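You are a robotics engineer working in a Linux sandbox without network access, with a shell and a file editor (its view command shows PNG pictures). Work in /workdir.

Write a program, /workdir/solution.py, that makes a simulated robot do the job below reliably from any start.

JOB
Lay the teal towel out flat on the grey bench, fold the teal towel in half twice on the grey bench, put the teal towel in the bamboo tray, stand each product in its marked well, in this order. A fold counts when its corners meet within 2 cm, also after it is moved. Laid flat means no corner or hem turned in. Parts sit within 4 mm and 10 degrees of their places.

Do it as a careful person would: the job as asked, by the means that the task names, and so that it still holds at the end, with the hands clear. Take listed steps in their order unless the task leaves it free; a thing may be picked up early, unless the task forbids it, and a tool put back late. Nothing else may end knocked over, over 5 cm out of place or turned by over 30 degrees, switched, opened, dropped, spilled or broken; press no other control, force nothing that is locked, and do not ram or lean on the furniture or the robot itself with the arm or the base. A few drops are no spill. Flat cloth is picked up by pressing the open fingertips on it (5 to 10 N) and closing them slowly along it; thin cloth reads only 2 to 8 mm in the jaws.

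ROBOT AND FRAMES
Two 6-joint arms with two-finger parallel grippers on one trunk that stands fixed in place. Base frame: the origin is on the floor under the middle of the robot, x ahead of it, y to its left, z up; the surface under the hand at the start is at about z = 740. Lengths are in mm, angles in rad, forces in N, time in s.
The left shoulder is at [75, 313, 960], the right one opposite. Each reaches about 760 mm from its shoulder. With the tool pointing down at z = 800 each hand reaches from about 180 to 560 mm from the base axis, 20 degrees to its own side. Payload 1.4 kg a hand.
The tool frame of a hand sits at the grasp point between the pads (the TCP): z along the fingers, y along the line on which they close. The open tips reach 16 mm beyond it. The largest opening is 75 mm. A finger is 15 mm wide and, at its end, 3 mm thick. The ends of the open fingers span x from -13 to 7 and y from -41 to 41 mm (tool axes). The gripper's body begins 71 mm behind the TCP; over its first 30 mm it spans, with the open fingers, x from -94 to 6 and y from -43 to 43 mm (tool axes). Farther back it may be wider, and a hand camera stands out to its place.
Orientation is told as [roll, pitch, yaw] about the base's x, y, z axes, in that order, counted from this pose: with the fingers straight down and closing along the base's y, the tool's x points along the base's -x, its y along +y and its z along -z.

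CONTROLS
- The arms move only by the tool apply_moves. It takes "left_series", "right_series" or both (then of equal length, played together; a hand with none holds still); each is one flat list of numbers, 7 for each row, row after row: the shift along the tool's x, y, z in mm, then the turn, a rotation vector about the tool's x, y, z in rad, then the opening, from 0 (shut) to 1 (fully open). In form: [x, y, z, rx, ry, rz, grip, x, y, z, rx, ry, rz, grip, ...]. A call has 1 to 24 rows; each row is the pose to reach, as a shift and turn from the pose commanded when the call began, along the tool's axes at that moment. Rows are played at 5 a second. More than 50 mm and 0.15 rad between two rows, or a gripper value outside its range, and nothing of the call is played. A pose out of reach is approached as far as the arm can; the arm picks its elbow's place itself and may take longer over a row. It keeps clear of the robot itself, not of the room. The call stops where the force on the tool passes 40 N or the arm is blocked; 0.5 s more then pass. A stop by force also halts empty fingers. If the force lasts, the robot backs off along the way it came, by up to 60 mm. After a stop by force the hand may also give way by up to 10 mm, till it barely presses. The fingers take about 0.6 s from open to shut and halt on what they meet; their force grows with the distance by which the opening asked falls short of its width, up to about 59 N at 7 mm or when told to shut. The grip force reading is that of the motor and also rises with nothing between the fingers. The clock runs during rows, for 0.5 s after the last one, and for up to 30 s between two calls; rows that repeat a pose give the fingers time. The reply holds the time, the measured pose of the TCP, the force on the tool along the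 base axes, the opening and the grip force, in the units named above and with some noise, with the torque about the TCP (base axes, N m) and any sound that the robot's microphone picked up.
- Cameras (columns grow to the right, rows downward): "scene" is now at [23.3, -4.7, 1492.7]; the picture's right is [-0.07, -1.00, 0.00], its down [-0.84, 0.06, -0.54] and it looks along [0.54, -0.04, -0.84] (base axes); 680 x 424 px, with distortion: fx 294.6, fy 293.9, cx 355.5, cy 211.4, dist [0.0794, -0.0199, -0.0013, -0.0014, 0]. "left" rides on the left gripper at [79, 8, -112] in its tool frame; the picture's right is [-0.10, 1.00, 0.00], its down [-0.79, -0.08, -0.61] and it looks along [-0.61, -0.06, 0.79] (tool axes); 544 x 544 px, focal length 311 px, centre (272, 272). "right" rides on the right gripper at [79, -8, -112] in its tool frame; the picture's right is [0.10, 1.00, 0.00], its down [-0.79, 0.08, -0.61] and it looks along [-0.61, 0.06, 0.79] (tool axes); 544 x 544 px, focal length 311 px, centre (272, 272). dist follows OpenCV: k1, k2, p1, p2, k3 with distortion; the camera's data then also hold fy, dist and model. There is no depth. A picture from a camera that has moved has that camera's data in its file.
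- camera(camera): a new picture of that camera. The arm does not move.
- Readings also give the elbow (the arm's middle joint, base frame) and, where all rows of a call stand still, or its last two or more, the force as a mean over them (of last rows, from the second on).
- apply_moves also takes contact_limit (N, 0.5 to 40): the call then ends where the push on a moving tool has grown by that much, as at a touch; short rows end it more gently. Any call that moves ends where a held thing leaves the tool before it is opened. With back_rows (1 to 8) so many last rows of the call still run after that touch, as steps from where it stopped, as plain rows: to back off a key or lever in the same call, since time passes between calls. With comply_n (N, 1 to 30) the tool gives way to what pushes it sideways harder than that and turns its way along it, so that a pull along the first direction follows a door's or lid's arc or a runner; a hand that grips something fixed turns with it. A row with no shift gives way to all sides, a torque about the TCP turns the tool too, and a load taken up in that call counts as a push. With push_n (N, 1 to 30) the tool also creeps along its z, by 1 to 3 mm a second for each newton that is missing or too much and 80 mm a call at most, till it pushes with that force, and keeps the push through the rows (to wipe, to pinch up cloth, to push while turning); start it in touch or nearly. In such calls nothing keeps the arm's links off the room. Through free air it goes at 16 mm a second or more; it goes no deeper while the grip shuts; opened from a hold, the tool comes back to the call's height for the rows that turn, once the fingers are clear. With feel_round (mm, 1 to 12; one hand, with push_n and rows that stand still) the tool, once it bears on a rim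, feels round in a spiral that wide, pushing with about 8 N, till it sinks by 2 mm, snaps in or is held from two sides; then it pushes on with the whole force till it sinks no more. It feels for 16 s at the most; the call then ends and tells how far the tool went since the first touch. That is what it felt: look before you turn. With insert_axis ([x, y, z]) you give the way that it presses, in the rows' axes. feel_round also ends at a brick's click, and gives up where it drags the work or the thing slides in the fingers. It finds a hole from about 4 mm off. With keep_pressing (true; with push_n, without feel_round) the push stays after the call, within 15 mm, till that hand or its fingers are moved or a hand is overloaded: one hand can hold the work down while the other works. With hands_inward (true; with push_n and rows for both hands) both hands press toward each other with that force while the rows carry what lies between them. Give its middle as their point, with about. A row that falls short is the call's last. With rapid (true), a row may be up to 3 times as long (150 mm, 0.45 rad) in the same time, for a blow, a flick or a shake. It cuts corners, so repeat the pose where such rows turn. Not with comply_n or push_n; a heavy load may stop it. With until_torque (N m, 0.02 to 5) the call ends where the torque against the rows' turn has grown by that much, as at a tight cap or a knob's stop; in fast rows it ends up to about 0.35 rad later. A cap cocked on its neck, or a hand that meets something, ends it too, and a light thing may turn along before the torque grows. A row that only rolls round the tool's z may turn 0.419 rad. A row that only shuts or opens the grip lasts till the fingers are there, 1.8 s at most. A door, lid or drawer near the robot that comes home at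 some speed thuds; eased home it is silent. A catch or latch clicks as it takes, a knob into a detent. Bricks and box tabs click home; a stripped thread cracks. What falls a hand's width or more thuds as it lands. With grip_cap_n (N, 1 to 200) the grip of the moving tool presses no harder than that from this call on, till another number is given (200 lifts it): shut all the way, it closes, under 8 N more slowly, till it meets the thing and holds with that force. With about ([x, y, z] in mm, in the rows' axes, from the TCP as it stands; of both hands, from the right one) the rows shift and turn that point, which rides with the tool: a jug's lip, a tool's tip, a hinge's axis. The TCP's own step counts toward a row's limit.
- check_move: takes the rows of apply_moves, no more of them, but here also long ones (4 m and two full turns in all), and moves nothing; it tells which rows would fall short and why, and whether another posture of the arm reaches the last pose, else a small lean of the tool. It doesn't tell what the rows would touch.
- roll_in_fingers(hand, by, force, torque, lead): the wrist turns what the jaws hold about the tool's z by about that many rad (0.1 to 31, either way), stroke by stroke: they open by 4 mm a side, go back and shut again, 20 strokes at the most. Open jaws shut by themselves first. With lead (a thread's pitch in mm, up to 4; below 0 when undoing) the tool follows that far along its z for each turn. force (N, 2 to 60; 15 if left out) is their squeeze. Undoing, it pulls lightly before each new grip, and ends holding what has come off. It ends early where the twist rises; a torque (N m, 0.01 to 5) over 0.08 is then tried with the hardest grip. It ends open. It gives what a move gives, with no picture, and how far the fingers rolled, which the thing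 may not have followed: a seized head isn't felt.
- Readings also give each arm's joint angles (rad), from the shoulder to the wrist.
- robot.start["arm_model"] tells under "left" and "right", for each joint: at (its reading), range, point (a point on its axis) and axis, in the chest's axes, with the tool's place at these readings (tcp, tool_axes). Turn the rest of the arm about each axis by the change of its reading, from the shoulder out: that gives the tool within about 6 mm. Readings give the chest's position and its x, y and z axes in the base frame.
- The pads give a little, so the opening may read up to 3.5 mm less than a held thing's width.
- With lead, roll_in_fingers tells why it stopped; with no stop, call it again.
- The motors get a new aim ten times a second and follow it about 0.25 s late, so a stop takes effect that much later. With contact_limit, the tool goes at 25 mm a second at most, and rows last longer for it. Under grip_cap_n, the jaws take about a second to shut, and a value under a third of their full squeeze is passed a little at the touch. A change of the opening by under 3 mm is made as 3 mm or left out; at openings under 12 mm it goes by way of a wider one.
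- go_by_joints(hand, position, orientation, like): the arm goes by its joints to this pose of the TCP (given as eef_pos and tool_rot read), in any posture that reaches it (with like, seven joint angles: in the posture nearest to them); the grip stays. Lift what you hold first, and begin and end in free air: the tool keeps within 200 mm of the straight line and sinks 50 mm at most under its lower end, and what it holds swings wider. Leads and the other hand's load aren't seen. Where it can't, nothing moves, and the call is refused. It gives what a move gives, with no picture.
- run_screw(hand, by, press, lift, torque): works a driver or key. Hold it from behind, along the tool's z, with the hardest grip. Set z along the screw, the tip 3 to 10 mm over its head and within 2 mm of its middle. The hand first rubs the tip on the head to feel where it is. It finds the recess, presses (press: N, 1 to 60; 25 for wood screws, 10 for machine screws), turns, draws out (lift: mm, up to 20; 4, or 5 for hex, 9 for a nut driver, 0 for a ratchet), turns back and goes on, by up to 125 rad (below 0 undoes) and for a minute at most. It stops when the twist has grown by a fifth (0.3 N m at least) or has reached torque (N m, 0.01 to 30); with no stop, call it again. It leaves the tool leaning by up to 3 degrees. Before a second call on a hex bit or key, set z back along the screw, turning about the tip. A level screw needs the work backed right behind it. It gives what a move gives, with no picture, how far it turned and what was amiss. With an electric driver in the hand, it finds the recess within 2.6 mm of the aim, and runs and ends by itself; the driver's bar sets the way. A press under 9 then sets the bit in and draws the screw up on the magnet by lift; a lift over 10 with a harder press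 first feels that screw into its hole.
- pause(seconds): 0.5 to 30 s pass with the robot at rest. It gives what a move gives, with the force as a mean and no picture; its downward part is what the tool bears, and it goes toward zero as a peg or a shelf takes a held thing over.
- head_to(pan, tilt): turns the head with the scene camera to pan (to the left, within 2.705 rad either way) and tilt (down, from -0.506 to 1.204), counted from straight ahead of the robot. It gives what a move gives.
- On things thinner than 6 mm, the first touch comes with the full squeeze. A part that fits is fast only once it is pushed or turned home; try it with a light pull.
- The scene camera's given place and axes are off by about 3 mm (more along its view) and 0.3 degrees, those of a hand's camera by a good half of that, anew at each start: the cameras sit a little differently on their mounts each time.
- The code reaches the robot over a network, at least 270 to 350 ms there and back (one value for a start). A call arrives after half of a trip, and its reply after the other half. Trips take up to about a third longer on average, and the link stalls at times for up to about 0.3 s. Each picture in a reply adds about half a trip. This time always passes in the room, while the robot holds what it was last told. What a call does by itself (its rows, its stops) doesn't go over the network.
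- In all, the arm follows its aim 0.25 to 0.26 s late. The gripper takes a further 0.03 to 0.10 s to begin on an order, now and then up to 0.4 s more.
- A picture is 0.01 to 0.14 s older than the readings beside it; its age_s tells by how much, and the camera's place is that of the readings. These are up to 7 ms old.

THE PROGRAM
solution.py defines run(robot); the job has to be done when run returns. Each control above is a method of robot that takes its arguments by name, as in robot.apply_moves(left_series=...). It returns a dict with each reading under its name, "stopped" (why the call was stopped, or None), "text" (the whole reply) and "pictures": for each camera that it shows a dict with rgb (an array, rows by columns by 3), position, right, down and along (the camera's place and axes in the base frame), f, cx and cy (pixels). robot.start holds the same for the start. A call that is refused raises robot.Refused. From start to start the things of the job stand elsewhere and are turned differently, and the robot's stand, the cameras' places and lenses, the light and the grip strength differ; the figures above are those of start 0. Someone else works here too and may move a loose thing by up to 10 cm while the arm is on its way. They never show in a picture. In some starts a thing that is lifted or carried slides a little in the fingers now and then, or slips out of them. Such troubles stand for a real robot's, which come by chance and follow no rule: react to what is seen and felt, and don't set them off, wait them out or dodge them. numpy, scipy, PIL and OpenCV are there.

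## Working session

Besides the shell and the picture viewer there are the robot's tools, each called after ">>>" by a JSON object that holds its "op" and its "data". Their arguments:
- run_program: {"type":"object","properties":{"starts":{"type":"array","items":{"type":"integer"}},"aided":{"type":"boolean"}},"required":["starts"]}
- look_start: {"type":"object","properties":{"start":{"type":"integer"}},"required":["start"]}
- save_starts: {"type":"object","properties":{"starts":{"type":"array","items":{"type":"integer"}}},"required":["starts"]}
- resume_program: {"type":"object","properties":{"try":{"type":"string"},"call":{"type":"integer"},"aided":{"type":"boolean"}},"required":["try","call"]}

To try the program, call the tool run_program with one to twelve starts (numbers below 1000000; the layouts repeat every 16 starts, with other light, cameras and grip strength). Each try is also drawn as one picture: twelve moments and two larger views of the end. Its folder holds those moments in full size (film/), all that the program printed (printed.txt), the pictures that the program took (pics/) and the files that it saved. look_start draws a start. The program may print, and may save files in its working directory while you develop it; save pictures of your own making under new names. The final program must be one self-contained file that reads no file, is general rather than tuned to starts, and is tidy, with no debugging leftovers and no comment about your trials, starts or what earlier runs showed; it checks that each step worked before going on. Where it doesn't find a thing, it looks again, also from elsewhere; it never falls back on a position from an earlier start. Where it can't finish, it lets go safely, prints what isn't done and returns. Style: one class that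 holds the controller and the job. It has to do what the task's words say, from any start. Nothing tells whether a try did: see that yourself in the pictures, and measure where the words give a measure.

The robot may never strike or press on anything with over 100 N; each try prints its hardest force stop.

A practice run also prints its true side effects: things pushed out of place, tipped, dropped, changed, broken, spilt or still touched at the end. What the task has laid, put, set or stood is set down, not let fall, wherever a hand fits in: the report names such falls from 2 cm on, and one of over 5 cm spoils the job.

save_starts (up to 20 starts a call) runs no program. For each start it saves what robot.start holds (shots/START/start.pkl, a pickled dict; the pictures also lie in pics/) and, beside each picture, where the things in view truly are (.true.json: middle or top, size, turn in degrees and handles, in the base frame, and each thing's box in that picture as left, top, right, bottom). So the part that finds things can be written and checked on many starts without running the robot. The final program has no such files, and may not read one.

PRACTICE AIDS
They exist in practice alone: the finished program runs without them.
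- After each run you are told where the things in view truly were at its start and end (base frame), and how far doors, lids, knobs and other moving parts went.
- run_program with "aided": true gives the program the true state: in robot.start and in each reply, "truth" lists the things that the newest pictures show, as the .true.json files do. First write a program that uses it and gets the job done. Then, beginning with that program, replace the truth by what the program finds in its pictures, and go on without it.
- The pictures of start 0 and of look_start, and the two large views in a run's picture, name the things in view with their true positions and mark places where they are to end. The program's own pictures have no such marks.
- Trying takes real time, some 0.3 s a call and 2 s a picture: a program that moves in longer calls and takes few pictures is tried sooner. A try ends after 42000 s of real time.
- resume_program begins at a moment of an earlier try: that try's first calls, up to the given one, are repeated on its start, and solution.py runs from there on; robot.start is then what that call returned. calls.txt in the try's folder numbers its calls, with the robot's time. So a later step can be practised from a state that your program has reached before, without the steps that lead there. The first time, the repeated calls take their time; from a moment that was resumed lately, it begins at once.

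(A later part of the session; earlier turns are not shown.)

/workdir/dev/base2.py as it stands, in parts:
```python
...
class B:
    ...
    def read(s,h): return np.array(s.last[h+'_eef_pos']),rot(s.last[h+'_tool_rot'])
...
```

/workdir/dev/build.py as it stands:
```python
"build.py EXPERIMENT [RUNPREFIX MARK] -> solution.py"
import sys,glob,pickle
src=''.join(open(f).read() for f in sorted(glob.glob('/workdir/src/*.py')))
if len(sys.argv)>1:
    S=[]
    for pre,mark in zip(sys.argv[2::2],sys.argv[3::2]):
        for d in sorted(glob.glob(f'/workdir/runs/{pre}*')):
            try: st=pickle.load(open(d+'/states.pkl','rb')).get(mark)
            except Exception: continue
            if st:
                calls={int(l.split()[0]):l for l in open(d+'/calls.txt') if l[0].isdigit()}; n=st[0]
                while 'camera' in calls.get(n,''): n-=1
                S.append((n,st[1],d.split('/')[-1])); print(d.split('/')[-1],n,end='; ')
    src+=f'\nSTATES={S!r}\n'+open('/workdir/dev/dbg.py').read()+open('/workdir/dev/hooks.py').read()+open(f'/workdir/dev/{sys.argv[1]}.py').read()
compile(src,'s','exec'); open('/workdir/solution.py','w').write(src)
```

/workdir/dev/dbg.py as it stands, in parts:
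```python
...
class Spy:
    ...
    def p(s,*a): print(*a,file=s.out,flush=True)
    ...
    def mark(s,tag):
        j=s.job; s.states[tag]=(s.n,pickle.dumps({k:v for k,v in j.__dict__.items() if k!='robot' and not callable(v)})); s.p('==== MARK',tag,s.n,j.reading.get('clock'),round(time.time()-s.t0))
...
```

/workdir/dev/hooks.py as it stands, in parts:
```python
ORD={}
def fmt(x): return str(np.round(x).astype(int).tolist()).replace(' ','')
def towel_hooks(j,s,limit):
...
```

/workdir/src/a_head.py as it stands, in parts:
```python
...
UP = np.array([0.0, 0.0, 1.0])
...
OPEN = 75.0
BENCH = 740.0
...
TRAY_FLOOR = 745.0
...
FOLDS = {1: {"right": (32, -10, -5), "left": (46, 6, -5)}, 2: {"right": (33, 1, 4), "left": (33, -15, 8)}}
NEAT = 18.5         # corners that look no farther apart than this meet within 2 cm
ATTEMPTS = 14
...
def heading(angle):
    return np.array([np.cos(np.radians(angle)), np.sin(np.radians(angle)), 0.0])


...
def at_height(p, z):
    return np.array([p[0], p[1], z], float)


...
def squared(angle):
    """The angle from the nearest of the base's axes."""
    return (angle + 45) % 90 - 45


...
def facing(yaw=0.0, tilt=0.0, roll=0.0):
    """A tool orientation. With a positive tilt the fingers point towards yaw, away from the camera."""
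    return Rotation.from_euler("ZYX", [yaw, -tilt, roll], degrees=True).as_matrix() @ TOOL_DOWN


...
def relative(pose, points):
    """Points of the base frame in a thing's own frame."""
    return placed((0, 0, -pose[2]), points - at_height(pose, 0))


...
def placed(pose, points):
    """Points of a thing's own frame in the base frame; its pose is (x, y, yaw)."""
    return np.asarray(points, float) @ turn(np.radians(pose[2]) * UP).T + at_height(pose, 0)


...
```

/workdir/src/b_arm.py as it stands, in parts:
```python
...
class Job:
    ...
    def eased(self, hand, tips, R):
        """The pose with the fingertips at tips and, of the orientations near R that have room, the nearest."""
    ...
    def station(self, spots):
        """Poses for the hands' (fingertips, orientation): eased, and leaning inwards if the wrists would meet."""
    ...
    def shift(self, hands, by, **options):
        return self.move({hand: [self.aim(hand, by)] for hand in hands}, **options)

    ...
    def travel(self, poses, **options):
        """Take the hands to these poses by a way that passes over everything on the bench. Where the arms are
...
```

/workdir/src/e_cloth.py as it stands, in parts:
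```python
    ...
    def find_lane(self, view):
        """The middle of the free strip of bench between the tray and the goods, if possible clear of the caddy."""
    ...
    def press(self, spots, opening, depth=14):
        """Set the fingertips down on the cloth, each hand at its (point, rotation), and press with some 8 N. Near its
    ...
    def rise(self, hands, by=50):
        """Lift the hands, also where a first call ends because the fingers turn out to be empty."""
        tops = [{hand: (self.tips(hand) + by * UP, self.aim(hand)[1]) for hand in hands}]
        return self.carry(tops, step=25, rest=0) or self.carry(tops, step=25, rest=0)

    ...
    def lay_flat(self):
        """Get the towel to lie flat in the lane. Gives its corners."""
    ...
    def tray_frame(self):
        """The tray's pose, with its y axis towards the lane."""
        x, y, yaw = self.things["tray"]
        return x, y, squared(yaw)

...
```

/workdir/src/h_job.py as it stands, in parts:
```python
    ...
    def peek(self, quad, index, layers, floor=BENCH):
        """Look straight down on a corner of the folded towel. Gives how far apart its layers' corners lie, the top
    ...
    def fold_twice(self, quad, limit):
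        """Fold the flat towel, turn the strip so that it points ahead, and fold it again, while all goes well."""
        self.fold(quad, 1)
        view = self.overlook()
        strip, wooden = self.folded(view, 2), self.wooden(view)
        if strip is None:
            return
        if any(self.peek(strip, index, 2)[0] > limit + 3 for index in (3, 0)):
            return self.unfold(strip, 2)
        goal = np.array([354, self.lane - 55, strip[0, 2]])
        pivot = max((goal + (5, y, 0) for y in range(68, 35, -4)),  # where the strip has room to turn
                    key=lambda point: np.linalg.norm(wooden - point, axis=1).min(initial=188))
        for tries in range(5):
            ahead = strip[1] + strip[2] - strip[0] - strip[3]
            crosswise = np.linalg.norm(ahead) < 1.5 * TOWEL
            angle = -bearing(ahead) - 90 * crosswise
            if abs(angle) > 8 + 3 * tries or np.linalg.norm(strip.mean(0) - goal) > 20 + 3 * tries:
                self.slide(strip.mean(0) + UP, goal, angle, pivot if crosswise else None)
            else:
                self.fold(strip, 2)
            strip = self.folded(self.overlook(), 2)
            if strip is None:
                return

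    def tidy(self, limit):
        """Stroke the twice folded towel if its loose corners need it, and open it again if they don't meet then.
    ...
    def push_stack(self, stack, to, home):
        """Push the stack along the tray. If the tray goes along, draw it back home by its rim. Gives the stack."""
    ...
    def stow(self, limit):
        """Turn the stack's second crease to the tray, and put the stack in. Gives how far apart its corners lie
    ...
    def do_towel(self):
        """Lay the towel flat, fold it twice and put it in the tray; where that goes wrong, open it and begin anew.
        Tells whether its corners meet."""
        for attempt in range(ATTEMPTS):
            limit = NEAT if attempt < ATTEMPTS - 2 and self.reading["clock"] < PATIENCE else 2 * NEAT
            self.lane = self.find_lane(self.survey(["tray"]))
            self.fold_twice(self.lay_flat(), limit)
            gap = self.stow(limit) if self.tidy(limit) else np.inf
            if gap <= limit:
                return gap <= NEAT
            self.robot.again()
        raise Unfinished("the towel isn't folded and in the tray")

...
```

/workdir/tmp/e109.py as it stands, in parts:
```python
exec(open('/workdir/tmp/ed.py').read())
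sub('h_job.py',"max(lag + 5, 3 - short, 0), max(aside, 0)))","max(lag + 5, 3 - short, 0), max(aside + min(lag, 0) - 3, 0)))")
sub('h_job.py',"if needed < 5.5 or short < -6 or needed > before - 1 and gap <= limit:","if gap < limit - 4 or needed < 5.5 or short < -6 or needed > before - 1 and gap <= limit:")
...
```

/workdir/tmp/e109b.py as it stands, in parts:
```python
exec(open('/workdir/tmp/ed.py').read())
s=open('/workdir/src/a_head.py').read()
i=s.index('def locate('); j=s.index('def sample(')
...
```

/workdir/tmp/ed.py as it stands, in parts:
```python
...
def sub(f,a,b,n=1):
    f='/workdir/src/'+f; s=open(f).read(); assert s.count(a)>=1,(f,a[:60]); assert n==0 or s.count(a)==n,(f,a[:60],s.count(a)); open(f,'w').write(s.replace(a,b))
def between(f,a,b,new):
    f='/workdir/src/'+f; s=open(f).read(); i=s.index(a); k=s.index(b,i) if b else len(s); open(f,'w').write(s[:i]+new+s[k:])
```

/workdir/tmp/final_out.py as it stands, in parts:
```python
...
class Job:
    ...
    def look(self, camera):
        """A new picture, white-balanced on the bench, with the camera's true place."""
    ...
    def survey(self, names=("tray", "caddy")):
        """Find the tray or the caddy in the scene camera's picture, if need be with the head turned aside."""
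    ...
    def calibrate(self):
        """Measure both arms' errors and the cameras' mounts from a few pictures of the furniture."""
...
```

View /workdir/runs/109_start302/film.png

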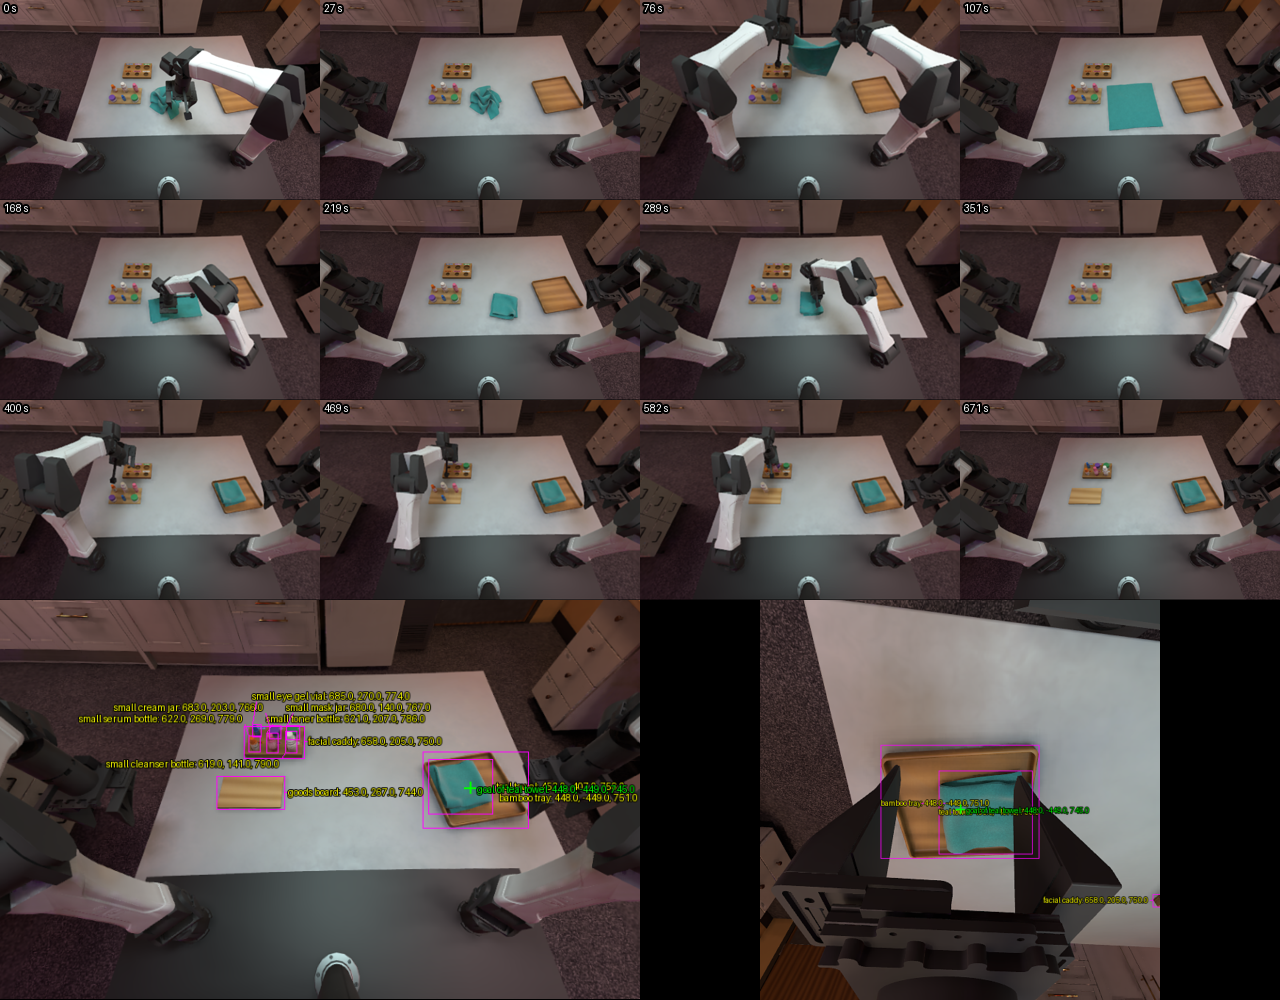

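```bash
cd /workdir && cat dev/hooks.py; sed -n 1,80p dev/dbg.py
```

```text
ORD={}
def fmt(x): return str(np.round(x).astype(int).tolist()).replace(' ','')
def towel_hooks(j,s,limit):
    def corners(): return np.array(s.truth['teal towel']['own_corners'])
    def tw(layers,q,L,a): s.p('TW',layers,q.round().tolist(),L.round(),round(a,3),corners().tolist()); ORD['q']=q; s.mark('tw%d'%s.n)
    def gap(i,h,g,hid=0):
        c=corners(); s.p('PEEK',{11:'f1',17:'f2',22:'tray'}[round(h-BENCH)],'right',s.n,g)
        if h==BENCH+11:
            if i==3:
                r=np.argsort(c[:,1]); R=sorted(r[:2],key=lambda i:c[i,2]); Lf=sorted(r[2:],key=lambda i:c[i,2]); ORD['o']=[R[0],R[1],Lf[1],Lf[0]]
                A,B,C,D=c[ORD['o']]; u=unit(at_height(A+B-C-D,0)); F=np.array([u,np.cross(u,UP)]).T
                print('f1',fmt([(B-A)@F,(C-D)@F*[-1,1]]),end='')
            print(' m%.0f'%g,end='' if i==3 else '|')
        else:
            A,B,C,D=c[ORD.get('o',[0,1,2,3])]; q=ORD['q']; q=np.roll(q,3-np.linalg.norm(q-c.mean(0),axis=1).argmin(),0); yaw=bearing(q[1]+q[2]-q[0]-q[3]); F=np.array([-heading(yaw),heading(yaw+90)]).T
            x=fmt(np.array([B-A,C-A,D-A])@F); d=np.linalg.norm(c[:,None,:2]-c[:,:2],axis=-1).max()
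            print('TRAY' if h==BENCH+22 else '',x,'%.0f m%.0f'%(d,g),end=' ')
    def again():
        print('AGAIN',int(j.reading['clock']),end=' '); s.mark('again%d'%s.n)
    def held(c):
        h='left' if j.holds('left') or j.pose('left')[0][2]<880 else 'right'
        s.p('HOLD',h,s.n,round(c[2]),j.gap(h)); ORD['new']=h
        print('%s%d/%.0f'%(h[0].upper(),c[2],j.gap(h)),end='')
    def hung(c):
        T=corners(); d=np.linalg.norm(T-j.tips('right'),axis=1); k=d.argmin(); s.p('HANG',s.n,d.round(),c)
        if ORD.pop('new',0)=='right': print('n%d'%(d<60).sum(),end='')
        if c is None: print('.',end='')
        else:
            e=np.linalg.norm(T[:,:2]-c[0][:2],axis=1); print('+' if e.min()<18 and (e.argmin()-k)%2 else '-',end='')
    def top(h,o): print('%s%d:%.0f'%(h[0],o,j.gap(h)),end=' ')
    s.__dict__.update(top=top,tw=tw,gap=gap,again=again,held=held,hung=hung)
    p=s.p
    def guard(*a):
        p(*a)
        if a[0]=='DRAPE': print('D%d:%.0f,%.0f'%(a[1],j.gap('left'),j.gap('right'))+'s'*int(sum(a[3])>0),end='')
        if a[0]=='FOLDGAP': print('g%.0f,%.0f'%(j.gap('left'),j.gap('right')),end='')
        if a[0] in('PUSH','WALL'):
            t=s.truth['bamboo tray']; c=relative([*t['centre'][:2],squared(t['yaw'])],corners()[ORD.get('o',[0,1,2,3])])
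            if a[0]=='WALL': print('A%.0f D%.0f/%.0f'%(c[0,1],c[3,1],a[1]),end='|')
        if a[0]=='HID': print('h%.0f,%.0f'%a[1:],end='|')
        if a[0]=='BACK': print('BACK%.0f'%a[1],end=' ')
        if a[0]=='FLAT':
            print(' %d'%(100*a[1]),end=' ')
            if j.reading['clock']>limit: raise RuntimeError('long')
    s.p=guard

import pickle, time, traceback
np.set_printoptions(suppress=True,linewidth=220,precision=1)
class Spy:
    def __init__(s,robot): s.r=robot; s.start=robot.start; s.Refused=robot.Refused; s.log=open('log.tmp','wb'); s.n=0; s.truth={}; s.job=None; s.out=open('out.txt','w'); s.states={}; s.t0=time.time()
    def p(s,*a): print(*a,file=s.out,flush=True)
    def __getattr__(s,name):
        def f(**k):
            import sys
            fr=sys._getframe(1); where=[]
            while fr and len(where)<7: where.append(fr.f_code.co_name); fr=fr.f_back
            where=[w for w in where if w not in('play','move','f','run','main','<module>','<dictcomp>','<listcomp>')][:3]
            r=getattr(s.r,name)(**k); s.n+=1; j=s.job
            pickle.dump((name,k,r,j and pickle.dumps((j.errors,j.mounts,j.things,j.products)),where,s.n),s.log)
            for t in r.get('truth',[]): s.truth[t['name']]=t
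            if name=='camera':
                t={t['name']:t for t in r.get('truth',[])}.get('teal towel')
                s.p(s.n,'cam',k['camera'],'/'.join(where),*([np.array(t['own_corners']).astype(int).tolist(),t['top_z'],t['lies_open']] if t and SHOW_TOWEL else []))
            if name=='apply_moves' and j:
                old=j.reading; j.reading=r
                x=[l for l in r['text'].split('\n') if l and not l.startswith(('left_','right_','clock','chest','head','left joints','right joints','stops so far'))]
                for h in HANDS:
                    if h+'_series' in k:
                        p,R=j.pose(h); q,Q=j.aim(h)
                        s.p(s.n,r['clock'],'/'.join(where),h[0],'tips',j.tips(h),'err',p-q,np.degrees(rotvec(R@Q.T)),'F',r[h+'_contact_force'],'gap',r[h+'_finger_gap'])
                if x: s.p('     >>',x)
                j.reading=old
            return r
        return f
    def mark(s,tag):
        j=s.job; s.states[tag]=(s.n,pickle.dumps({k:v for k,v in j.__dict__.items() if k!='robot' and not callable(v)})); s.p('==== MARK',tag,s.n,j.reading.get('clock'),round(time.time()-s.t0))
    def save(s):
        s.log.close(); f=open('log.tmp','rb'); L=[]
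        while f.peek(1): L.append(pickle.load(f))
        open('log.tmp','wb').close()
        pickle.dump((s.start,L),open('log.pkl','wb')); pickle.dump(s.states,open('states.pkl','wb'))
SHOW_TOWEL=True
def run(robot):
    spy=Spy(robot); global STATE; STATE=None
    if STATES and robot.start.get('clock',1)>0:
        def far(st):
            r=pickle.loads(st[1])['reading']
            if 'left_eef_pos' in robot.start: return sum(np.abs(np.array(r[k])-robot.start[k]).sum() for k in('left_eef_pos','right_eef_pos','clock'))
            return np.abs(np.array(next(iter(robot.start['pictures'].values()))['position'])-pickle.loads(st[1]).get('_eye',0)).sum()
        STATE=min(STATES,key=far); spy.p('RESUME',STATE[2],far(STATE),list(robot.start)[:8])
    if STATE:
        j=Job.__new__(Job); j.__dict__.update(pickle.loads(STATE[1])); j.robot=spy; spy.n=STATE[0]
    else: j=Job(spy)
    spy.job=j
    try: main(j,spy)
    except Exception as e: print('EXC',repr(e)[:150]); spy.p(traceback.format_exc())
    spy.save()
```

```bash
cd /workdir && cat > dev/x41.py <<'EOF'
def main(j,s):
    towel_hooks(j,s,480)
    j.calibrate(); s.mark('cal')
    def report(tag):
        j.look('scene'); t=s.truth['bamboo tray']; T=s.truth['teal towel']
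        f=[*t['centre'][:2],squared(t['yaw'])]; ORD.setdefault('home',f)
        c=relative(f,np.array(T['own_corners'])[ORD['o']]); d=np.linalg.norm(c[:,None,:2]-c[:,:2],axis=-1).max()
        print('\n'+tag,'y'+fmt(c[:,1]),'z'+fmt(c[:,2]-745),'d%.0f top%.0f t%.0f'%(d,T['top_z']-745,relative(ORD['home'],at_height(f,0))[1]),end='')
    def pat(stack,y,back=0,opening=45,inset=35):
        tray=j.tray_frame(); x=relative(tray,stack[2])[0]-inset; R=facing(tray[2]-90); p=placed(tray,(x,y,TRAY_FLOOR+18))
        j.travel(j.station({'right':(p+50*UP,R)}),opening=opening); R=j.eased('right',p,R)[1]
        j.press({'right':(p,R)},opening,9)
        if back: j.shift(['right'],-back*heading(tray[2]+90),step=6)
        j.rise(['right'],50)
    def even(stack,limit):
        home=j.tray_frame(); report('in'); s.mark('in')
        for to in (-37,-29):
            stack=j.push_stack(stack,to,home); report('push')
        s.mark('pushed')
        pat(stack,88); report('pat')
        pat(stack,65); report('pat2')
        pat(stack,40,30,OPEN,75); report('slide')
        return 0
    j.even_out=even
    while True:
        j.lane=j.find_lane(j.survey(['tray']))
        j.fold_twice(j.lay_flat(),30)
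        if j.tidy(32): break
    j.stow(99)
EOF
python3 dev/build.py x41
```

```text
(no output)
```

>>> {"op": "run_program", "data": {"starts": [284,286,287,288,289,290,293,297,302,306], "aided": true}}

```text
start 284: the program ran to its end; ended at 587 s after 254 calls; force stops 0; side effects: none; picture: runs/110_start284/film.png
truly, at the start (base frame, mm): teal towel middle [404.0, -49.0, 758.0], its own corners [[280.0, -73.0, 743.0], [403.0, -148.0, 743.0], [526.0, -78.0, 743.0], [370.0, 60.0, 743.0]], 35% lying open; grey bench top [600.0, -105.0, 740.0], turned -90.0 degrees; facial tray top [449.0, -420.0, 745.0], turned -120.0 degrees; facial caddy middle [647.0, 179.0, 750.0], turned 140.0 degrees; small cleanser bottle middle [469.0, 192.0, 792.0], turned -101.0 degrees; small toner bottle middle [456.0, 125.0, 788.0], turned -101.0 degrees; small serum bottle middle [482.0, 259.0, 781.0], turned -101.0 degrees; small mask jar middle [389.0, 138.0, 769.0], turned -101.0 degrees; small cream jar middle [415.0, 271.0, 768.0], turned -101.0 degrees; small eye gel vial middle [402.0, 204.0, 776.0], turned -101.0 degrees; goods board middle [436.0, 198.0, 744.0], turned -101.0 degrees; bamboo tray middle [449.0, -420.0, 751.0], turned -120.0 degrees
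truly, at the end (base frame, mm): teal towel middle [465.0, -407.0, 757.0], its own corners [[563.0, -377.0, 753.0], [564.0, -381.0, 748.0], [561.0, -388.0, 772.0], [560.0, -370.0, 754.0]], 27% lying open; grey bench top [600.0, -105.0, 740.0], turned -90.0 degrees; facial tray top [444.0, -431.0, 745.0], turned -120.0 degrees; facial caddy middle [647.0, 179.0, 750.0], turned 140.0 degrees; small cleanser bottle middle [469.0, 192.0, 792.0], turned -101.0 degrees; small toner bottle middle [456.0, 125.0, 788.0], turned -101.0 degrees; small serum bottle middle [482.0, 259.0, 781.0], turned -101.0 degrees; small mask jar middle [389.0, 138.0, 769.0], turned -101.0 degrees; small cream jar middle [415.0, 271.0, 768.0], turned -101.0 degrees; small eye gel vial middle [402.0, 204.0, 776.0], turned -101.0 degrees; bamboo tray middle [444.0, -431.0, 751.0], turned -120.0 degrees; goods board middle [436.0, 198.0, 744.0], turned -101.0 degrees
 33 R19/5n1+L21/4 89  96 f1 [[7,-2],[-25,-98]] m44r41:16 r46:5 l41:5  82  88 D-175:4,4 98  100 f1 [[6,1],[-16,-13]] m22 m5|g5,8 [[7,-2],[11,-10],[-5,-7]] 16 m13 h12,2|
in y[89,94,100,76] z[3,8,10,27] d25 top34 t0
push y[103,107,111,92] z[3,8,9,28] d21 top33 t0
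push y[105,107,112,96] z[3,8,9,32] d19 top32 t0
pat y[106,107,111,97] z[3,7,9,28] d17 top32 t0
pat2 y[106,107,111,98] z[3,8,9,29] d16 top32 t0
slide y[103,106,111,96] z[3,8,9,27] d18 top34 t-12

start 286: the program ran to its end; ended at 444 s after 190 calls; force stops 0; side effects: none; picture: runs/110_start286/film.png
truly, at the start (base frame, mm): teal towel middle [404.0, 1.0, 758.0], its own corners [[280.0, -23.0, 743.0], [403.0, -98.0, 743.0], [526.0, -28.0, 743.0], [370.0, 110.0, 743.0]], 35% lying open; grey bench top [600.0, -55.0, 740.0], turned -90.0 degrees; facial caddy middle [658.0, 205.0, 750.0], turned 89.0 degrees; small cleanser bottle middle [487.0, 266.0, 792.0], turned -91.0 degrees; small toner bottle middle [485.0, 198.0, 788.0], turned -91.0 degrees; small serum bottle middle [488.0, 334.0, 781.0], turned -91.0 degrees; small mask jar middle [417.0, 200.0, 769.0], turned -91.0 degrees; small cream jar middle [420.0, 336.0, 768.0], turned -91.0 degrees; small eye gel vial middle [419.0, 268.0, 776.0], turned -91.0 degrees; goods board middle [453.0, 267.0, 744.0], turned -91.0 degrees
truly, at the end (base frame, mm): teal towel middle [447.0, -437.0, 757.0], its own corners [[503.0, -355.0, 748.0], [504.0, -346.0, 755.0], [505.0, -341.0, 761.0], [507.0, -358.0, 765.0]], 27% lying open; grey bench top [600.0, -55.0, 740.0], turned -90.0 degrees; facial tray top [450.0, -463.0, 745.0], turned -80.0 degrees; facial caddy middle [658.0, 205.0, 750.0], turned 89.0 degrees; small cleanser bottle middle [487.0, 266.0, 792.0], turned -91.0 degrees; small toner bottle middle [485.0, 198.0, 788.0], turned -91.0 degrees; small serum bottle middle [488.0, 334.0, 781.0], turned -91.0 degrees; small mask jar middle [417.0, 200.0, 769.0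], turned -91.0 degrees; small cream jar middle [420.0, 336.0, 768.0], turned -91.0 degrees; small eye gel vial middle [419.0, 268.0, 776.0], turned -91.0 degrees; bamboo tray middle [450.0, -463.0, 751.0], turned -80.0 degrees; goods board middle [453.0, 267.0, 744.0], turned -91.0 degrees
 33 R22/4n1+L20/4 84  94 D-176:4,5s 98  101 f1 [[7,0],[-12,9]] m19 m6|g7,8 [[5,3],[7,5],[-7,-4]] 17 m17 h7,-0| [[5,2],[8,5],[0,-1]] 10 m12 h8,-1|
in y[73,82,88,70] z[3,9,15,20] d18 top33 t0
push y[94,103,110,92] z[3,9,15,20] d18 top33 t0
push y[99,108,111,96] z[3,10,15,20] d15 top34 t0
pat y[99,108,111,96] z[3,10,15,20] d15 top34 t0
pat2 y[99,108,111,96] z[3,9,15,20] d15 top34 t0
slide y[97,106,111,94] z[3,10,16,20] d17 top34 t-14

start 287: the program ran to its end; ended at 391 s after 175 calls; force stops 0; side effects: none; picture: runs/110_start287/film.png
truly, at the start (base frame, mm): teal towel middle [404.0, 1.0, 758.0], its own corners [[280.0, -23.0, 743.0], [403.0, -98.0, 743.0], [526.0, -28.0, 743.0], [370.0, 110.0, 743.0]], 35% lying open; grey bench top [600.0, -55.0, 740.0], turned -90.0 degrees; facial tray top [351.0, -433.0, 745.0], turned -81.0 degrees; facial caddy middle [666.0, 118.0, 750.0], turned 67.0 degrees; small cleanser bottle middle [485.0, 246.0, 792.0], turned -91.0 degrees; small toner bottle middle [484.0, 178.0, 788.0], turned -91.0 degrees; small serum bottle middle [486.0, 314.0, 781.0], turned -91.0 degrees; small mask jar middle [416.0, 179.0, 769.0], turned -91.0 degrees; small cream jar middle [418.0, 315.0, 768.0], turned -91.0 degrees; small eye gel vial middle [417.0, 247.0, 776.0], turned -91.0 degrees; bamboo tray middle [351.0, -433.0, 751.0], turned -81.0 degrees; goods board middle [451.0, 246.0, 744.0], turned -91.0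 degrees
truly, at the end (base frame, mm): teal towel middle [345.0, -411.0, 758.0], its own corners [[403.0, -341.0, 748.0], [407.0, -333.0, 756.0], [405.0, -327.0, 748.0], [399.0, -323.0, 772.0]], 25% lying open; grey bench top [600.0, -55.0, 740.0], turned -90.0 degrees; facial tray top [352.0, -447.0, 745.0], turned -81.0 degrees; facial caddy middle [666.0, 118.0, 750.0], turned 67.0 degrees; small cleanser bottle middle [485.0, 246.0, 792.0], turned -91.0 degrees; small toner bottle middle [484.0, 178.0, 788.0], turned -91.0 degrees; small serum bottle middle [486.0, 314.0, 781.0], turned -91.0 degrees; small mask jar middle [416.0, 179.0, 769.0], turned -91.0 degrees; small cream jar middle [418.0, 315.0, 768.0], turned -91.0 degrees; small eye gel vial middle [417.0, 247.0, 776.0], turned -91.0 degrees; bamboo tray middle [352.0, -447.0, 751.0], turned -81.0 degrees; goods board middle [451.0, 246.0, 744.0], turned -91.0 degrees
 33 R13/4n1+L31/4 79 D0:4,5 98  99 f1 [[4,4],[-11,10]] m14 m3|g7,6 [[5,4],[25,0],[17,-7]] 25 m14 h16,1|
in y[60,66,91,79] z[3,8,4,18] d31 top33 t0
push y[89,97,111,107] z[3,11,4,22] d22 top34 t0
push y[99,105,111,116] z[3,13,3,29] d17 top39 t0
pat y[99,105,111,117] z[3,9,3,27] d18 top38 t0
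pat2 y[99,105,111,117] z[3,9,3,27] d18 top38 t0
slide y[97,104,110,115] z[3,11,3,27] d18 top38 t-14

start 288: the program ran to its end; ended at 400 s after 173 calls; force stops 0; side effects: none; picture: runs/110_start288/film.png
truly, at the start (base frame, mm): teal towel middle [404.0, 1.0, 758.0], its own corners [[280.0, -23.0, 743.0], [403.0, -98.0, 743.0], [526.0, -28.0, 743.0], [370.0, 110.0, 743.0]], 35% lying open; grey bench top [600.0, -55.0, 740.0], turned -90.0 degrees; facial tray top [399.0, -414.0, 745.0], turned -112.0 degrees; facial caddy middle [657.0, 210.0, 750.0], turned 38.0 degrees; small cleanser bottle middle [473.0, 266.0, 792.0], turned -85.0 degrees; small toner bottle middle [478.0, 198.0, 788.0], turned -85.0 degrees; small serum bottle middle [467.0, 334.0, 781.0], turned -85.0 degrees; small mask jar middle [410.0, 193.0, 769.0], turned -85.0 degrees; small cream jar middle [399.0, 328.0, 768.0], turned -85.0 degrees; small eye gel vial middle [405.0, 261.0, 776.0], turned -85.0 degrees; goods board middle [439.0, 263.0, 744.0], turned -85.0 degrees
truly, at the end (base frame, mm): teal towel middle [406.0, -407.0, 758.0], its own corners [[486.0, -354.0, 748.0], [489.0, -351.0, 752.0], [487.0, -347.0, 757.0], [491.0, -358.0, 767.0]], 26% lying open; grey bench top [600.0, -55.0, 740.0], turned -90.0 degrees; facial tray top [395.0, -430.0, 745.0], turned -112.0 degrees; facial caddy middle [657.0, 210.0, 750.0], turned 38.0 degrees; small cleanser bottle middle [473.0, 266.0, 792.0], turned -85.0 degrees; small toner bottle middle [478.0, 198.0, 788.0], turned -85.0 degrees; small serum bottle middle [467.0, 334.0, 781.0], turned -85.0 degrees; small mask jar middle [410.0, 193.0, 769.0], turned -85.0 degrees; small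 cream jar middle [399.0, 328.0, 768.0], turned -85.0 degrees; small eye gel vial middle [405.0, 261.0, 776.0], turned -85.0 degrees; bamboo tray middle [395.0, -430.0, 751.0], turned -112.0 degrees; goods board middle [439.0, 263.0, 744.0], turned -85.0 degrees
 33 R21/4n1+L24/4 75 D-173:5,5s 97  100 f1 [[8,2],[-8,0]] m13 m5|g7,8 [[8,3],[11,-11],[-3,-4]] 16 m16 h9,2|
in y[84,88,100,81] z[3,8,14,20] d21 top38 t0
push y[98,103,110,95] z[3,8,14,20] d17 top40 t0
push y[105,109,110,102] z[3,8,14,29] d10 top42 t0
pat y[105,109,111,103] z[3,8,13,27] d11 top41 t0
pat2 y[105,109,111,103] z[3,8,13,26] d11 top41 t0
slide y[105,108,111,103] z[3,7,12,22] d12 top39 t-16

start 289: the program ran to its end; ended at 376 s after 169 calls; force stops 0; side effects: none; picture: runs/110_start289/film.png
truly, at the start (base frame, mm): teal towel middle [404.0, 1.0, 758.0], its own corners [[280.0, -23.0, 743.0], [403.0, -98.0, 743.0], [526.0, -28.0, 743.0], [370.0, 110.0, 743.0]], 35% lying open; grey bench top [600.0, -55.0, 740.0], turned -90.0 degrees; facial tray top [405.0, -368.0, 745.0], turned -71.0 degrees; facial caddy middle [634.0, 233.0, 750.0], turned 106.0 degrees; small cleanser bottle middle [462.0, 247.0, 792.0], turned -90.0 degrees; small toner bottle middle [463.0, 179.0, 788.0], turned -90.0 degrees; small serum bottle middle [461.0, 315.0, 781.0], turned -90.0 degrees; small mask jar middle [395.0, 178.0, 769.0], turned -90.0 degrees; small cream jar middle [393.0, 314.0, 768.0], turned -90.0 degrees; small eye gel vial middle [394.0, 246.0, 776.0], turned -90.0 degrees; goods board middle [428.0, 247.0, 744.0], turned -90.0 degrees; bamboo tray middle [405.0, -368.0, 751.0], turned -71.0 degrees
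truly, at the end (base frame, mm): teal towel middle [399.0, -352.0, 758.0], its own corners [[439.0, -264.0, 748.0], [439.0, -255.0, 754.0], [437.0, -250.0, 760.0], [442.0, -261.0, 766.0]], 26% lying open; grey bench top [600.0, -55.0, 740.0], turned -90.0 degrees; facial tray top [408.0, -378.0, 745.0], turned -71.0 degrees; facial caddy middle [634.0, 233.0, 750.0], turned 106.0 degrees; small cleanser bottle middle [462.0, 247.0, 792.0], turned -90.0 degrees; small toner bottle middle [463.0, 179.0, 788.0], turned -90.0 degrees; small serum bottle middle [461.0, 315.0, 781.0], turned -90.0 degrees; small mask jar middle [395.0, 178.0, 769.0], turned -90.0 degrees; small cream jar middle [393.0, 314.0, 768.0], turned -90.0 degrees; small eye gel vial middle [394.0, 246.0, 776.0], turned -90.0 degrees; bamboo tray middle [408.0, -378.0, 751.0], turned -71.0 degrees; goods board middle [428.0, 247.0, 744.0], turned -90.0 degrees
 33 R20/6n1+L32/4 90  98 f1 [[9,2],[-2,1]] m8 m3|g7,13 [[8,4],[8,-1],[-5,-8]] 18 m19 h11,2| [[6,2],[10,1],[-1,-2]] 11 m13 h10,-1|
in y[72,81,90,75] z[3,9,17,21] d18 top38 t0
push y[95,104,112,96] z[3,9,17,21] d17 top38 t0
push y[99,108,112,101] z[3,9,17,21] d13 top39 t0
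pat y[99,108,112,101] z[3,9,17,21] d13 top39 t0
pat2 y[99,108,112,101] z[3,9,17,21] d13 top39 t0
slide y[98,106,112,100] z[3,9,15,21] d14 top38 t-10

start 290: the program ran to its end; ended at 403 s after 180 calls; force stops 0; side effects: none; picture: runs/110_start290/film.png
truly, at the start (base frame, mm): teal towel middle [404.0, 1.0, 758.0], its own corners [[280.0, -23.0, 743.0], [403.0, -98.0, 743.0], [526.0, -28.0, 743.0], [370.0, 110.0, 743.0]], 35% lying open; grey bench top [600.0, -55.0, 740.0], turned -90.0 degrees; facial tray top [349.0, -353.0, 745.0], turned -75.0 degrees; facial caddy middle [654.0, 155.0, 750.0], turned 75.0 degrees; small cleanser bottle middle [466.0, 233.0, 792.0], turned -92.0 degrees; small toner bottle middle [464.0, 165.0, 788.0], turned -92.0 degrees; small serum bottle middle [467.0, 301.0, 781.0], turned -92.0 degrees; small mask jar middle [396.0, 167.0, 769.0], turned -92.0 degrees; small cream jar middle [400.0, 303.0, 768.0], turned -92.0 degrees; small eye gel vial middle [398.0, 235.0, 776.0], turned -92.0 degrees; bamboo tray middle [349.0, -353.0, 751.0], turned -75.0 degrees; goods board middle [432.0, 234.0, 744.0], turned -92.0 degrees
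truly, at the end (base frame, mm): teal towel middle [336.0, -338.0, 757.0], its own corners [[373.0, -243.0, 748.0], [366.0, -244.0, 754.0], [371.0, -243.0, 760.0], [373.0, -252.0, 765.0]], 26% lying open; grey bench top [600.0, -55.0, 740.0], turned -90.0 degrees; facial tray top [352.0, -364.0, 745.0], turned -75.0 degrees; facial caddy middle [654.0, 155.0, 750.0], turned 75.0 degrees; small cleanser bottle middle [467.0, 234.0, 792.0], turned -91.0 degrees; small toner bottle middle [466.0, 166.0, 788.0], turned -90.0 degrees; small serum bottle middle [468.0, 302.0, 781.0], turned -91.0 degrees; small mask jar middle [397.0, 167.0, 769.0], turned -91.0 degrees; small cream jar middle [400.0, 303.0, 768.0], turned -91.0 degrees; small eye gel vial middle [398.0, 235.0, 776.0], turned -91.0 degrees; bamboo tray middle [352.0, -364.0, 751.0], turned -75.0 degrees; goods board middle [432.0, 234.0, 744.0], turned -91.0 degrees
 33 R18/4n1+L16/4 84  94 D-173:5,8s 98  101 f1 [[3,-7],[-11,6]] m15 m10|g6,6 [[5,-5],[3,-1],[-9,-4]] 14 m13 h7,1|
in y[80,83,87,68] z[3,10,16,20] d18 top36 t0
push y[110,112,112,102] z[3,10,15,20] d12 top36 t0
push y[111,112,112,106] z[3,10,15,21] d8 top36 t0
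pat y[111,112,112,106] z[3,10,15,20] d8 top36 t0
pat2 y[111,112,112,106] z[3,9,15,20] d8 top36 t0
slide y[111,112,112,103] z[3,9,15,20] d11 top35 t-11

start 293: the program ran to its end; ended at 415 s after 181 calls; force stops 0; side effects: none; picture: runs/110_start293/film.png
truly, at the start (base frame, mm): teal towel middle [404.0, 1.0, 758.0], its own corners [[280.0, -23.0, 743.0], [403.0, -98.0, 743.0], [526.0, -28.0, 743.0], [370.0, 110.0, 743.0]], 35% lying open; grey bench top [600.0, -55.0, 740.0], turned -90.0 degrees; facial caddy middle [677.0, 196.0, 750.0], turned 147.0 degrees; small cleanser bottle middle [485.0, 215.0, 792.0], turned -98.0 degrees; small toner bottle middle [476.0, 147.0, 788.0], turned -98.0 degrees; small serum bottle middle [495.0, 282.0, 781.0], turned -98.0 degrees; small mask jar middle [408.0, 157.0, 769.0], turned -98.0 degrees; small cream jar middle [427.0, 292.0, 768.0], turned -98.0 degrees; small eye gel vial middle [418.0, 224.0, 776.0], turned -98.0 degrees; goods board middle [451.0, 219.0, 744.0], turned -98.0 degrees; bamboo tray middle [401.0, -438.0, 751.0], turned -100.0 degrees
truly, at the end (base frame, mm): teal towel middle [406.0, -419.0, 757.0], its own corners [[475.0, -342.0, 751.0], [472.0, -338.0, 758.0], [477.0, -337.0, 765.0], [476.0, -356.0, 766.0]], 27% lying open; grey bench top [600.0, -55.0, 740.0], turned -90.0 degrees; facial tray top [400.0, -439.0, 745.0], turned -100.0 degrees; facial caddy middle [677.0, 196.0, 750.0], turned 147.0 degrees; small cleanser bottle middle [482.0, 220.0, 792.0], turned -99.0 degrees; small toner bottle middle [472.0, 153.0, 788.0], turned -99.0 degrees; small serum bottle middle [492.0, 287.0, 781.0], turned -99.0 degrees; small mask jar middle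 [405.0, 163.0, 769.0], turned -99.0 degrees; small cream jar middle [425.0, 298.0, 768.0], turned -99.0 degrees; small eye gel vial middle [415.0, 230.0, 776.0], turned -99.0 degrees; bamboo tray middle [400.0, -439.0, 751.0], turned -100.0 degrees; goods board middle [448.0, 226.0, 744.0], turned -99.0 degrees
 33 R18/5n1+L16/4 81  92 D-175:4,3s 98  99 f1 [[4,-8],[-13,8]] m19 m14|g7,9 [[6,-1],[5,3],[-4,-2]] 10 m12 h7,1|
in y[76,81,84,67] z[6,12,18,21] d17 top34 t0
push y[107,112,112,99] z[5,12,18,22] d13 top36 t0
push y[111,113,115,104] z[3,12,21,23] d10 top36 t0
pat y[111,113,115,104] z[3,12,22,24] d10 top36 t0
pat2 y[111,113,115,104] z[3,12,22,23] d10 top36 t0
slide y[109,112,114,95] z[6,13,20,21] d19 top35 t-1

start 297: the program ran to its end; ended at 368 s after 169 calls; force stops 0; side effects: none; picture: runs/110_start297/film.png
truly, at the start (base frame, mm): teal towel middle [404.0, -49.0, 758.0], its own corners [[280.0, -73.0, 743.0], [403.0, -148.0, 743.0], [526.0, -78.0, 743.0], [370.0, 60.0, 743.0]], 35% lying open; grey bench top [600.0, -105.0, 740.0], turned -90.0 degrees; facial tray top [383.0, -418.0, 745.0], turned -87.0 degrees; facial caddy middle [637.0, 105.0, 750.0], turned -6.0 degrees; small cleanser bottle middle [482.0, 204.0, 792.0], turned -89.0 degrees; small toner bottle middle [483.0, 136.0, 788.0], turned -89.0 degrees; small serum bottle middle [480.0, 272.0, 781.0], turned -89.0 degrees; small mask jar middle [415.0, 135.0, 769.0], turned -89.0 degrees; small cream jar middle [412.0, 271.0, 768.0], turned -89.0 degrees; small eye gel vial middle [414.0, 203.0, 776.0], turned -89.0 degrees; bamboo tray middle [383.0, -418.0, 751.0], turned -87.0 degrees; goods board middle [448.0, 204.0, 744.0], turned -89.0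 degrees
truly, at the end (base frame, mm): teal towel middle [382.0, -392.0, 757.0], its own corners [[451.0, -321.0, 748.0], [446.0, -317.0, 751.0], [450.0, -317.0, 756.0], [453.0, -324.0, 776.0]], 26% lying open; grey bench top [600.0, -105.0, 740.0], turned -90.0 degrees; facial tray top [385.0, -432.0, 745.0], turned -87.0 degrees; facial caddy middle [637.0, 105.0, 750.0], turned -6.0 degrees; small cleanser bottle middle [482.0, 204.0, 792.0], turned -89.0 degrees; small toner bottle middle [483.0, 136.0, 788.0], turned -89.0 degrees; small serum bottle middle [480.0, 272.0, 781.0], turned -89.0 degrees; small mask jar middle [415.0, 135.0, 769.0], turned -89.0 degrees; small cream jar middle [412.0, 271.0, 768.0], turned -89.0 degrees; small eye gel vial middle [414.0, 203.0, 776.0], turned -89.0 degrees; bamboo tray middle [385.0, -432.0, 751.0], turned -87.0 degrees; goods board middle [448.0, 204.0, 744.0], turned -89.0 degrees
 34 R21/5n1+L22/5 90  98 f1 [[8,-11],[-19,4]] m21 m18|g7,7 [[9,-4],[2,-5],[-11,-11]] 21 m19 h10,-0| [[9,-5],[4,-4],[-2,-4]] 11 m13 h9,1|
in y[84,96,97,82] z[5,9,15,22] d15 top34 t0
push y[107,112,111,106] z[7,8,14,40] d6 top42 t0
push y[108,112,111,107] z[7,8,15,42] d5 top46 t0
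pat y[107,112,111,106] z[3,6,11,31] d8 top34 t0
pat2 y[107,112,111,106] z[3,6,11,32] d8 top35 t0
slide y[107,112,111,104] z[3,6,11,31] d10 top34 t-14

start 302: the program ran to its end; ended at 385 s after 169 calls; force stops 0; side effects: none; picture: runs/110_start302/film.png
truly, at the start (base frame, mm): teal towel middle [404.0, 1.0, 758.0], its own corners [[280.0, -23.0, 743.0], [403.0, -98.0, 743.0], [526.0, -28.0, 743.0], [370.0, 110.0, 743.0]], 35% lying open; grey bench top [600.0, -55.0, 740.0], turned -90.0 degrees; facial tray top [448.0, -449.0, 745.0], turned -80.0 degrees; facial caddy middle [658.0, 205.0, 750.0], turned 89.0 degrees; small cleanser bottle middle [487.0, 266.0, 792.0], turned -91.0 degrees; small toner bottle middle [485.0, 198.0, 788.0], turned -91.0 degrees; small serum bottle middle [488.0, 334.0, 781.0], turned -91.0 degrees; small mask jar middle [417.0, 200.0, 769.0], turned -91.0 degrees; small cream jar middle [420.0, 336.0, 768.0], turned -91.0 degrees; small eye gel vial middle [419.0, 268.0, 776.0], turned -91.0 degrees; goods board middle [453.0, 267.0, 744.0], turned -91.0 degrees
truly, at the end (base frame, mm): teal towel middle [459.0, -429.0, 758.0], its own corners [[513.0, -356.0, 748.0], [522.0, -349.0, 753.0], [529.0, -335.0, 760.0], [528.0, -357.0, 771.0]], 27% lying open; grey bench top [600.0, -55.0, 740.0], turned -90.0 degrees; facial tray top [449.0, -459.0, 745.0], turned -81.0 degrees; facial caddy middle [658.0, 205.0, 750.0], turned 89.0 degrees; small cleanser bottle middle [487.0, 266.0, 792.0], turned -91.0 degrees; small toner bottle middle [485.0, 198.0, 788.0], turned -91.0 degrees; small serum bottle middle [488.0, 334.0, 781.0], turned -91.0 degrees; small mask jar middle [417.0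, 200.0, 769.0], turned -91.0 degrees; small cream jar middle [420.0, 336.0, 768.0], turned -91.0 degrees; small eye gel vial middle [419.0, 268.0, 776.0], turned -91.0 degrees; bamboo tray middle [449.0, -459.0, 751.0], turned -81.0 degrees; goods board middle [453.0, 267.0, 744.0], turned -91.0 degrees
 33 R16/4n1+L20/5 95  97 f1 [[5,4],[-6,13]] m15 m4|g8,8 [[4,10],[17,12],[2,-2]] 21 m22 h16,6| [[4,9],[20,14],[14,8]] 24 m11 h12,6|
in y[62,67,80,67] z[3,8,13,25] d26 top36 t0
push y[81,87,100,86] z[3,8,14,24] d26 top35 t0
push y[91,98,110,96] z[3,8,16,25] d26 top38 t0
pat y[91,97,110,97] z[3,7,12,24] d26 top38 t0
pat2 y[91,98,111,97] z[3,8,15,24] d27 top38 t0
slide y[92,97,110,88] z[3,8,15,26] d26 top38 t-10

start 306: the program ran to its end; ended at 350 s after 161 calls; force stops 0; side effects: none; picture: runs/110_start306/film.png
truly, at the start (base frame, mm): teal towel middle [404.0, 1.0, 758.0], its own corners [[280.0, -23.0, 743.0], [403.0, -98.0, 743.0], [526.0, -28.0, 743.0], [370.0, 110.0, 743.0]], 35% lying open; grey bench top [600.0, -55.0, 740.0], turned -90.0 degrees; facial tray top [350.0, -352.0, 745.0], turned -75.0 degrees; facial caddy middle [654.0, 155.0, 750.0], turned 75.0 degrees; small cleanser bottle middle [466.0, 233.0, 792.0], turned -92.0 degrees; small toner bottle middle [464.0, 165.0, 788.0], turned -92.0 degrees; small serum bottle middle [467.0, 301.0, 781.0], turned -92.0 degrees; small mask jar middle [396.0, 167.0, 769.0], turned -92.0 degrees; small cream jar middle [399.0, 303.0, 768.0], turned -92.0 degrees; small eye gel vial middle [398.0, 235.0, 776.0], turned -92.0 degrees; goods board middle [432.0, 234.0, 744.0], turned -92.0 degrees; bamboo tray middle [350.0, -352.0, 751.0], turned -75.0 degrees
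truly, at the end (base frame, mm): teal towel middle [347.0, -328.0, 758.0], its own corners [[388.0, -238.0, 748.0], [385.0, -239.0, 753.0], [394.0, -236.0, 758.0], [395.0, -247.0, 781.0]], 27% lying open; grey bench top [600.0, -55.0, 740.0], turned -90.0 degrees; facial tray top [352.0, -362.0, 745.0], turned -75.0 degrees; facial caddy middle [654.0, 155.0, 750.0], turned 75.0 degrees; small cleanser bottle middle [466.0, 233.0, 792.0], turned -92.0 degrees; small toner bottle middle [464.0, 165.0, 788.0], turned -92.0 degrees; small serum bottle middle [467.0, 301.0, 781.0], turned -92.0 degrees; small mask jar middle [396.0, 167.0, 769.0], turned -92.0 degrees; small cream jar middle [399.0, 303.0, 768.0], turned -92.0 degrees; small eye gel vial middle [398.0, 235.0, 776.0], turned -92.0 degrees; bamboo tray middle [352.0, -362.0, 751.0], turned -75.0 degrees; goods board middle [432.0, 234.0, 744.0], turned -92.0 degrees
 33 R18/4n1+L18/4 93  97 f1 [[9,-7],[-12,2]] m16 m12|g7,7 [[9,-5],[9,4],[-3,2]] 14 m10 h11,7|
in y[76,82,83,63] z[4,8,14,31] d23 top36 t0
push y[104,109,111,90] z[3,8,13,30] d22 top38 t0
push y[111,111,111,101] z[3,8,14,41] d12 top41 t0
pat y[111,111,111,101] z[3,8,14,40] d12 top40 t0
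pat2 y[111,111,111,102] z[3,8,14,39] d12 top39 t0
slide y[110,110,111,100] z[3,8,13,36] d13 top36 t-10
```

```bash
cd /workdir && cat > tmp/e111.py <<'EOF'
exec(open('/workdir/tmp/ed.py').read())
between('a_head.py',"NEAT = 18.5","\nSPINS =",'''NEAT = 19           # corners that look no farther apart than this meet within 2 cm
LIMITS = (2000, 4500, 6500), (16.5, NEAT, 36)  # as the seconds pass, a fold that looks less neat will do
PATIENCE = 8000     # s
''')
sub('h_job.py',"if any(self.peek(strip, index, 2)[0] > limit + 3 for index in (3, 0)):","if any(self.peek(strip, index, 2)[0] > limit + askew for index, askew in ((3, 5), (0, -1))):")
between('h_job.py',"        for attempt in range(ATTEMPTS):","            self.lane = self.find_lane",'''        while self.reading["clock"] < PATIENCE:
            limit = np.interp(self.reading["clock"], *LIMITS)
''')
sub('h_job.py',"gap = self.stow(limit) if self.tidy(limit) else np.inf","gap = self.stow(limit) if self.tidy(limit + 2) else np.inf")
EOF
cat tmp/ed.py; python3 tmp/e111.py; sed -n 40,50p src/a_head.py; grep -n -A16 "def do_towel" src/h_job.py
cat > dev/x42.py <<'EOF'
def main(j,s):
    towel_hooks(j,s,1000)
    gap=s.gap
    def both(i,h,g):
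        gap(i,h,g)
        if h>BENCH+12 and g<30:
            q=ORD['q']; c=np.array(s.truth['teal towel']['own_corners']); q=np.roll(q,3-np.linalg.norm(q-c.mean(0),axis=1).argmin(),0)
            s.gap=lambda i,h,g:(s.p('PEEK2',s.n,h,g,q.tolist(),ORD['o']),print('c%.0f'%g,end=' '))
            j.peek(q,0,4,h-17); s.gap=both
    s.gap=both
    j.calibrate(); s.mark('cal')
    print(j.do_towel(),int(j.reading['clock']),end=' '); s.mark('stowed')
EOF
python3 dev/build.py x42
```

```text
import re
def sub(f,a,b,n=1):
    f='/workdir/src/'+f; s=open(f).read(); assert s.count(a)>=1,(f,a[:60]); assert n==0 or s.count(a)==n,(f,a[:60],s.count(a)); open(f,'w').write(s.replace(a,b))
def between(f,a,b,new):
    f='/workdir/src/'+f; s=open(f).read(); i=s.index(a); k=s.index(b,i) if b else len(s); open(f,'w').write(s[:i]+new+s[k:])
# By the number of layers and the hand: how far short of the near corner the hand lets go, how far inwards, and how
# far the arm is to yield as it presses the flap down. The first fold is laid a little askew, as the outer layer
# loses that much on its longer way round the second.
FOLDS = {1: {"right": (32, -10, -5), "left": (46, 6, -5)}, 2: {"right": (33, 1, 4), "left": (33, -15, 8)}}
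NEAT = 19           # corners that look no farther apart than this meet within 2 cm
LIMITS = (2000, 4500, 6500), (16.5, NEAT, 36)  # as the seconds pass, a fold that looks less neat will do
PATIENCE = 8000     # s

SPINS = range(-180, 180, 20)  # the grasps that are considered for a product
TILTS = (0, 10, 20, 30, 35, 40, 45, 50, 55, 60)
ANY_TILTS = range(-130, 131, 10)
143:    def do_towel(self):
144-        """Lay the towel flat, fold it twice and put it in the tray; where that goes wrong, open it and begin anew.
145-        Tells whether its corners meet."""
146-        while self.reading["clock"] < PATIENCE:
147-            limit = np.interp(self.reading["clock"], *LIMITS)
148-            self.lane = self.find_lane(self.survey(["tray"]))
149-            self.fold_twice(self.lay_flat(), limit)
150-            gap = self.stow(limit) if self.tidy(limit + 2) else np.inf
151-            if gap <= limit:
152-                return gap <= NEAT
153-            self.robot.again()
154-        raise Unfinished("the towel isn't folded and in the tray")
155-
156-    def stop_safely(self):
157-        """Set down what the hands hold, and take them away."""
158-        if self.taken_at is not None:
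159-            self.set_down(self.taken_at)
```

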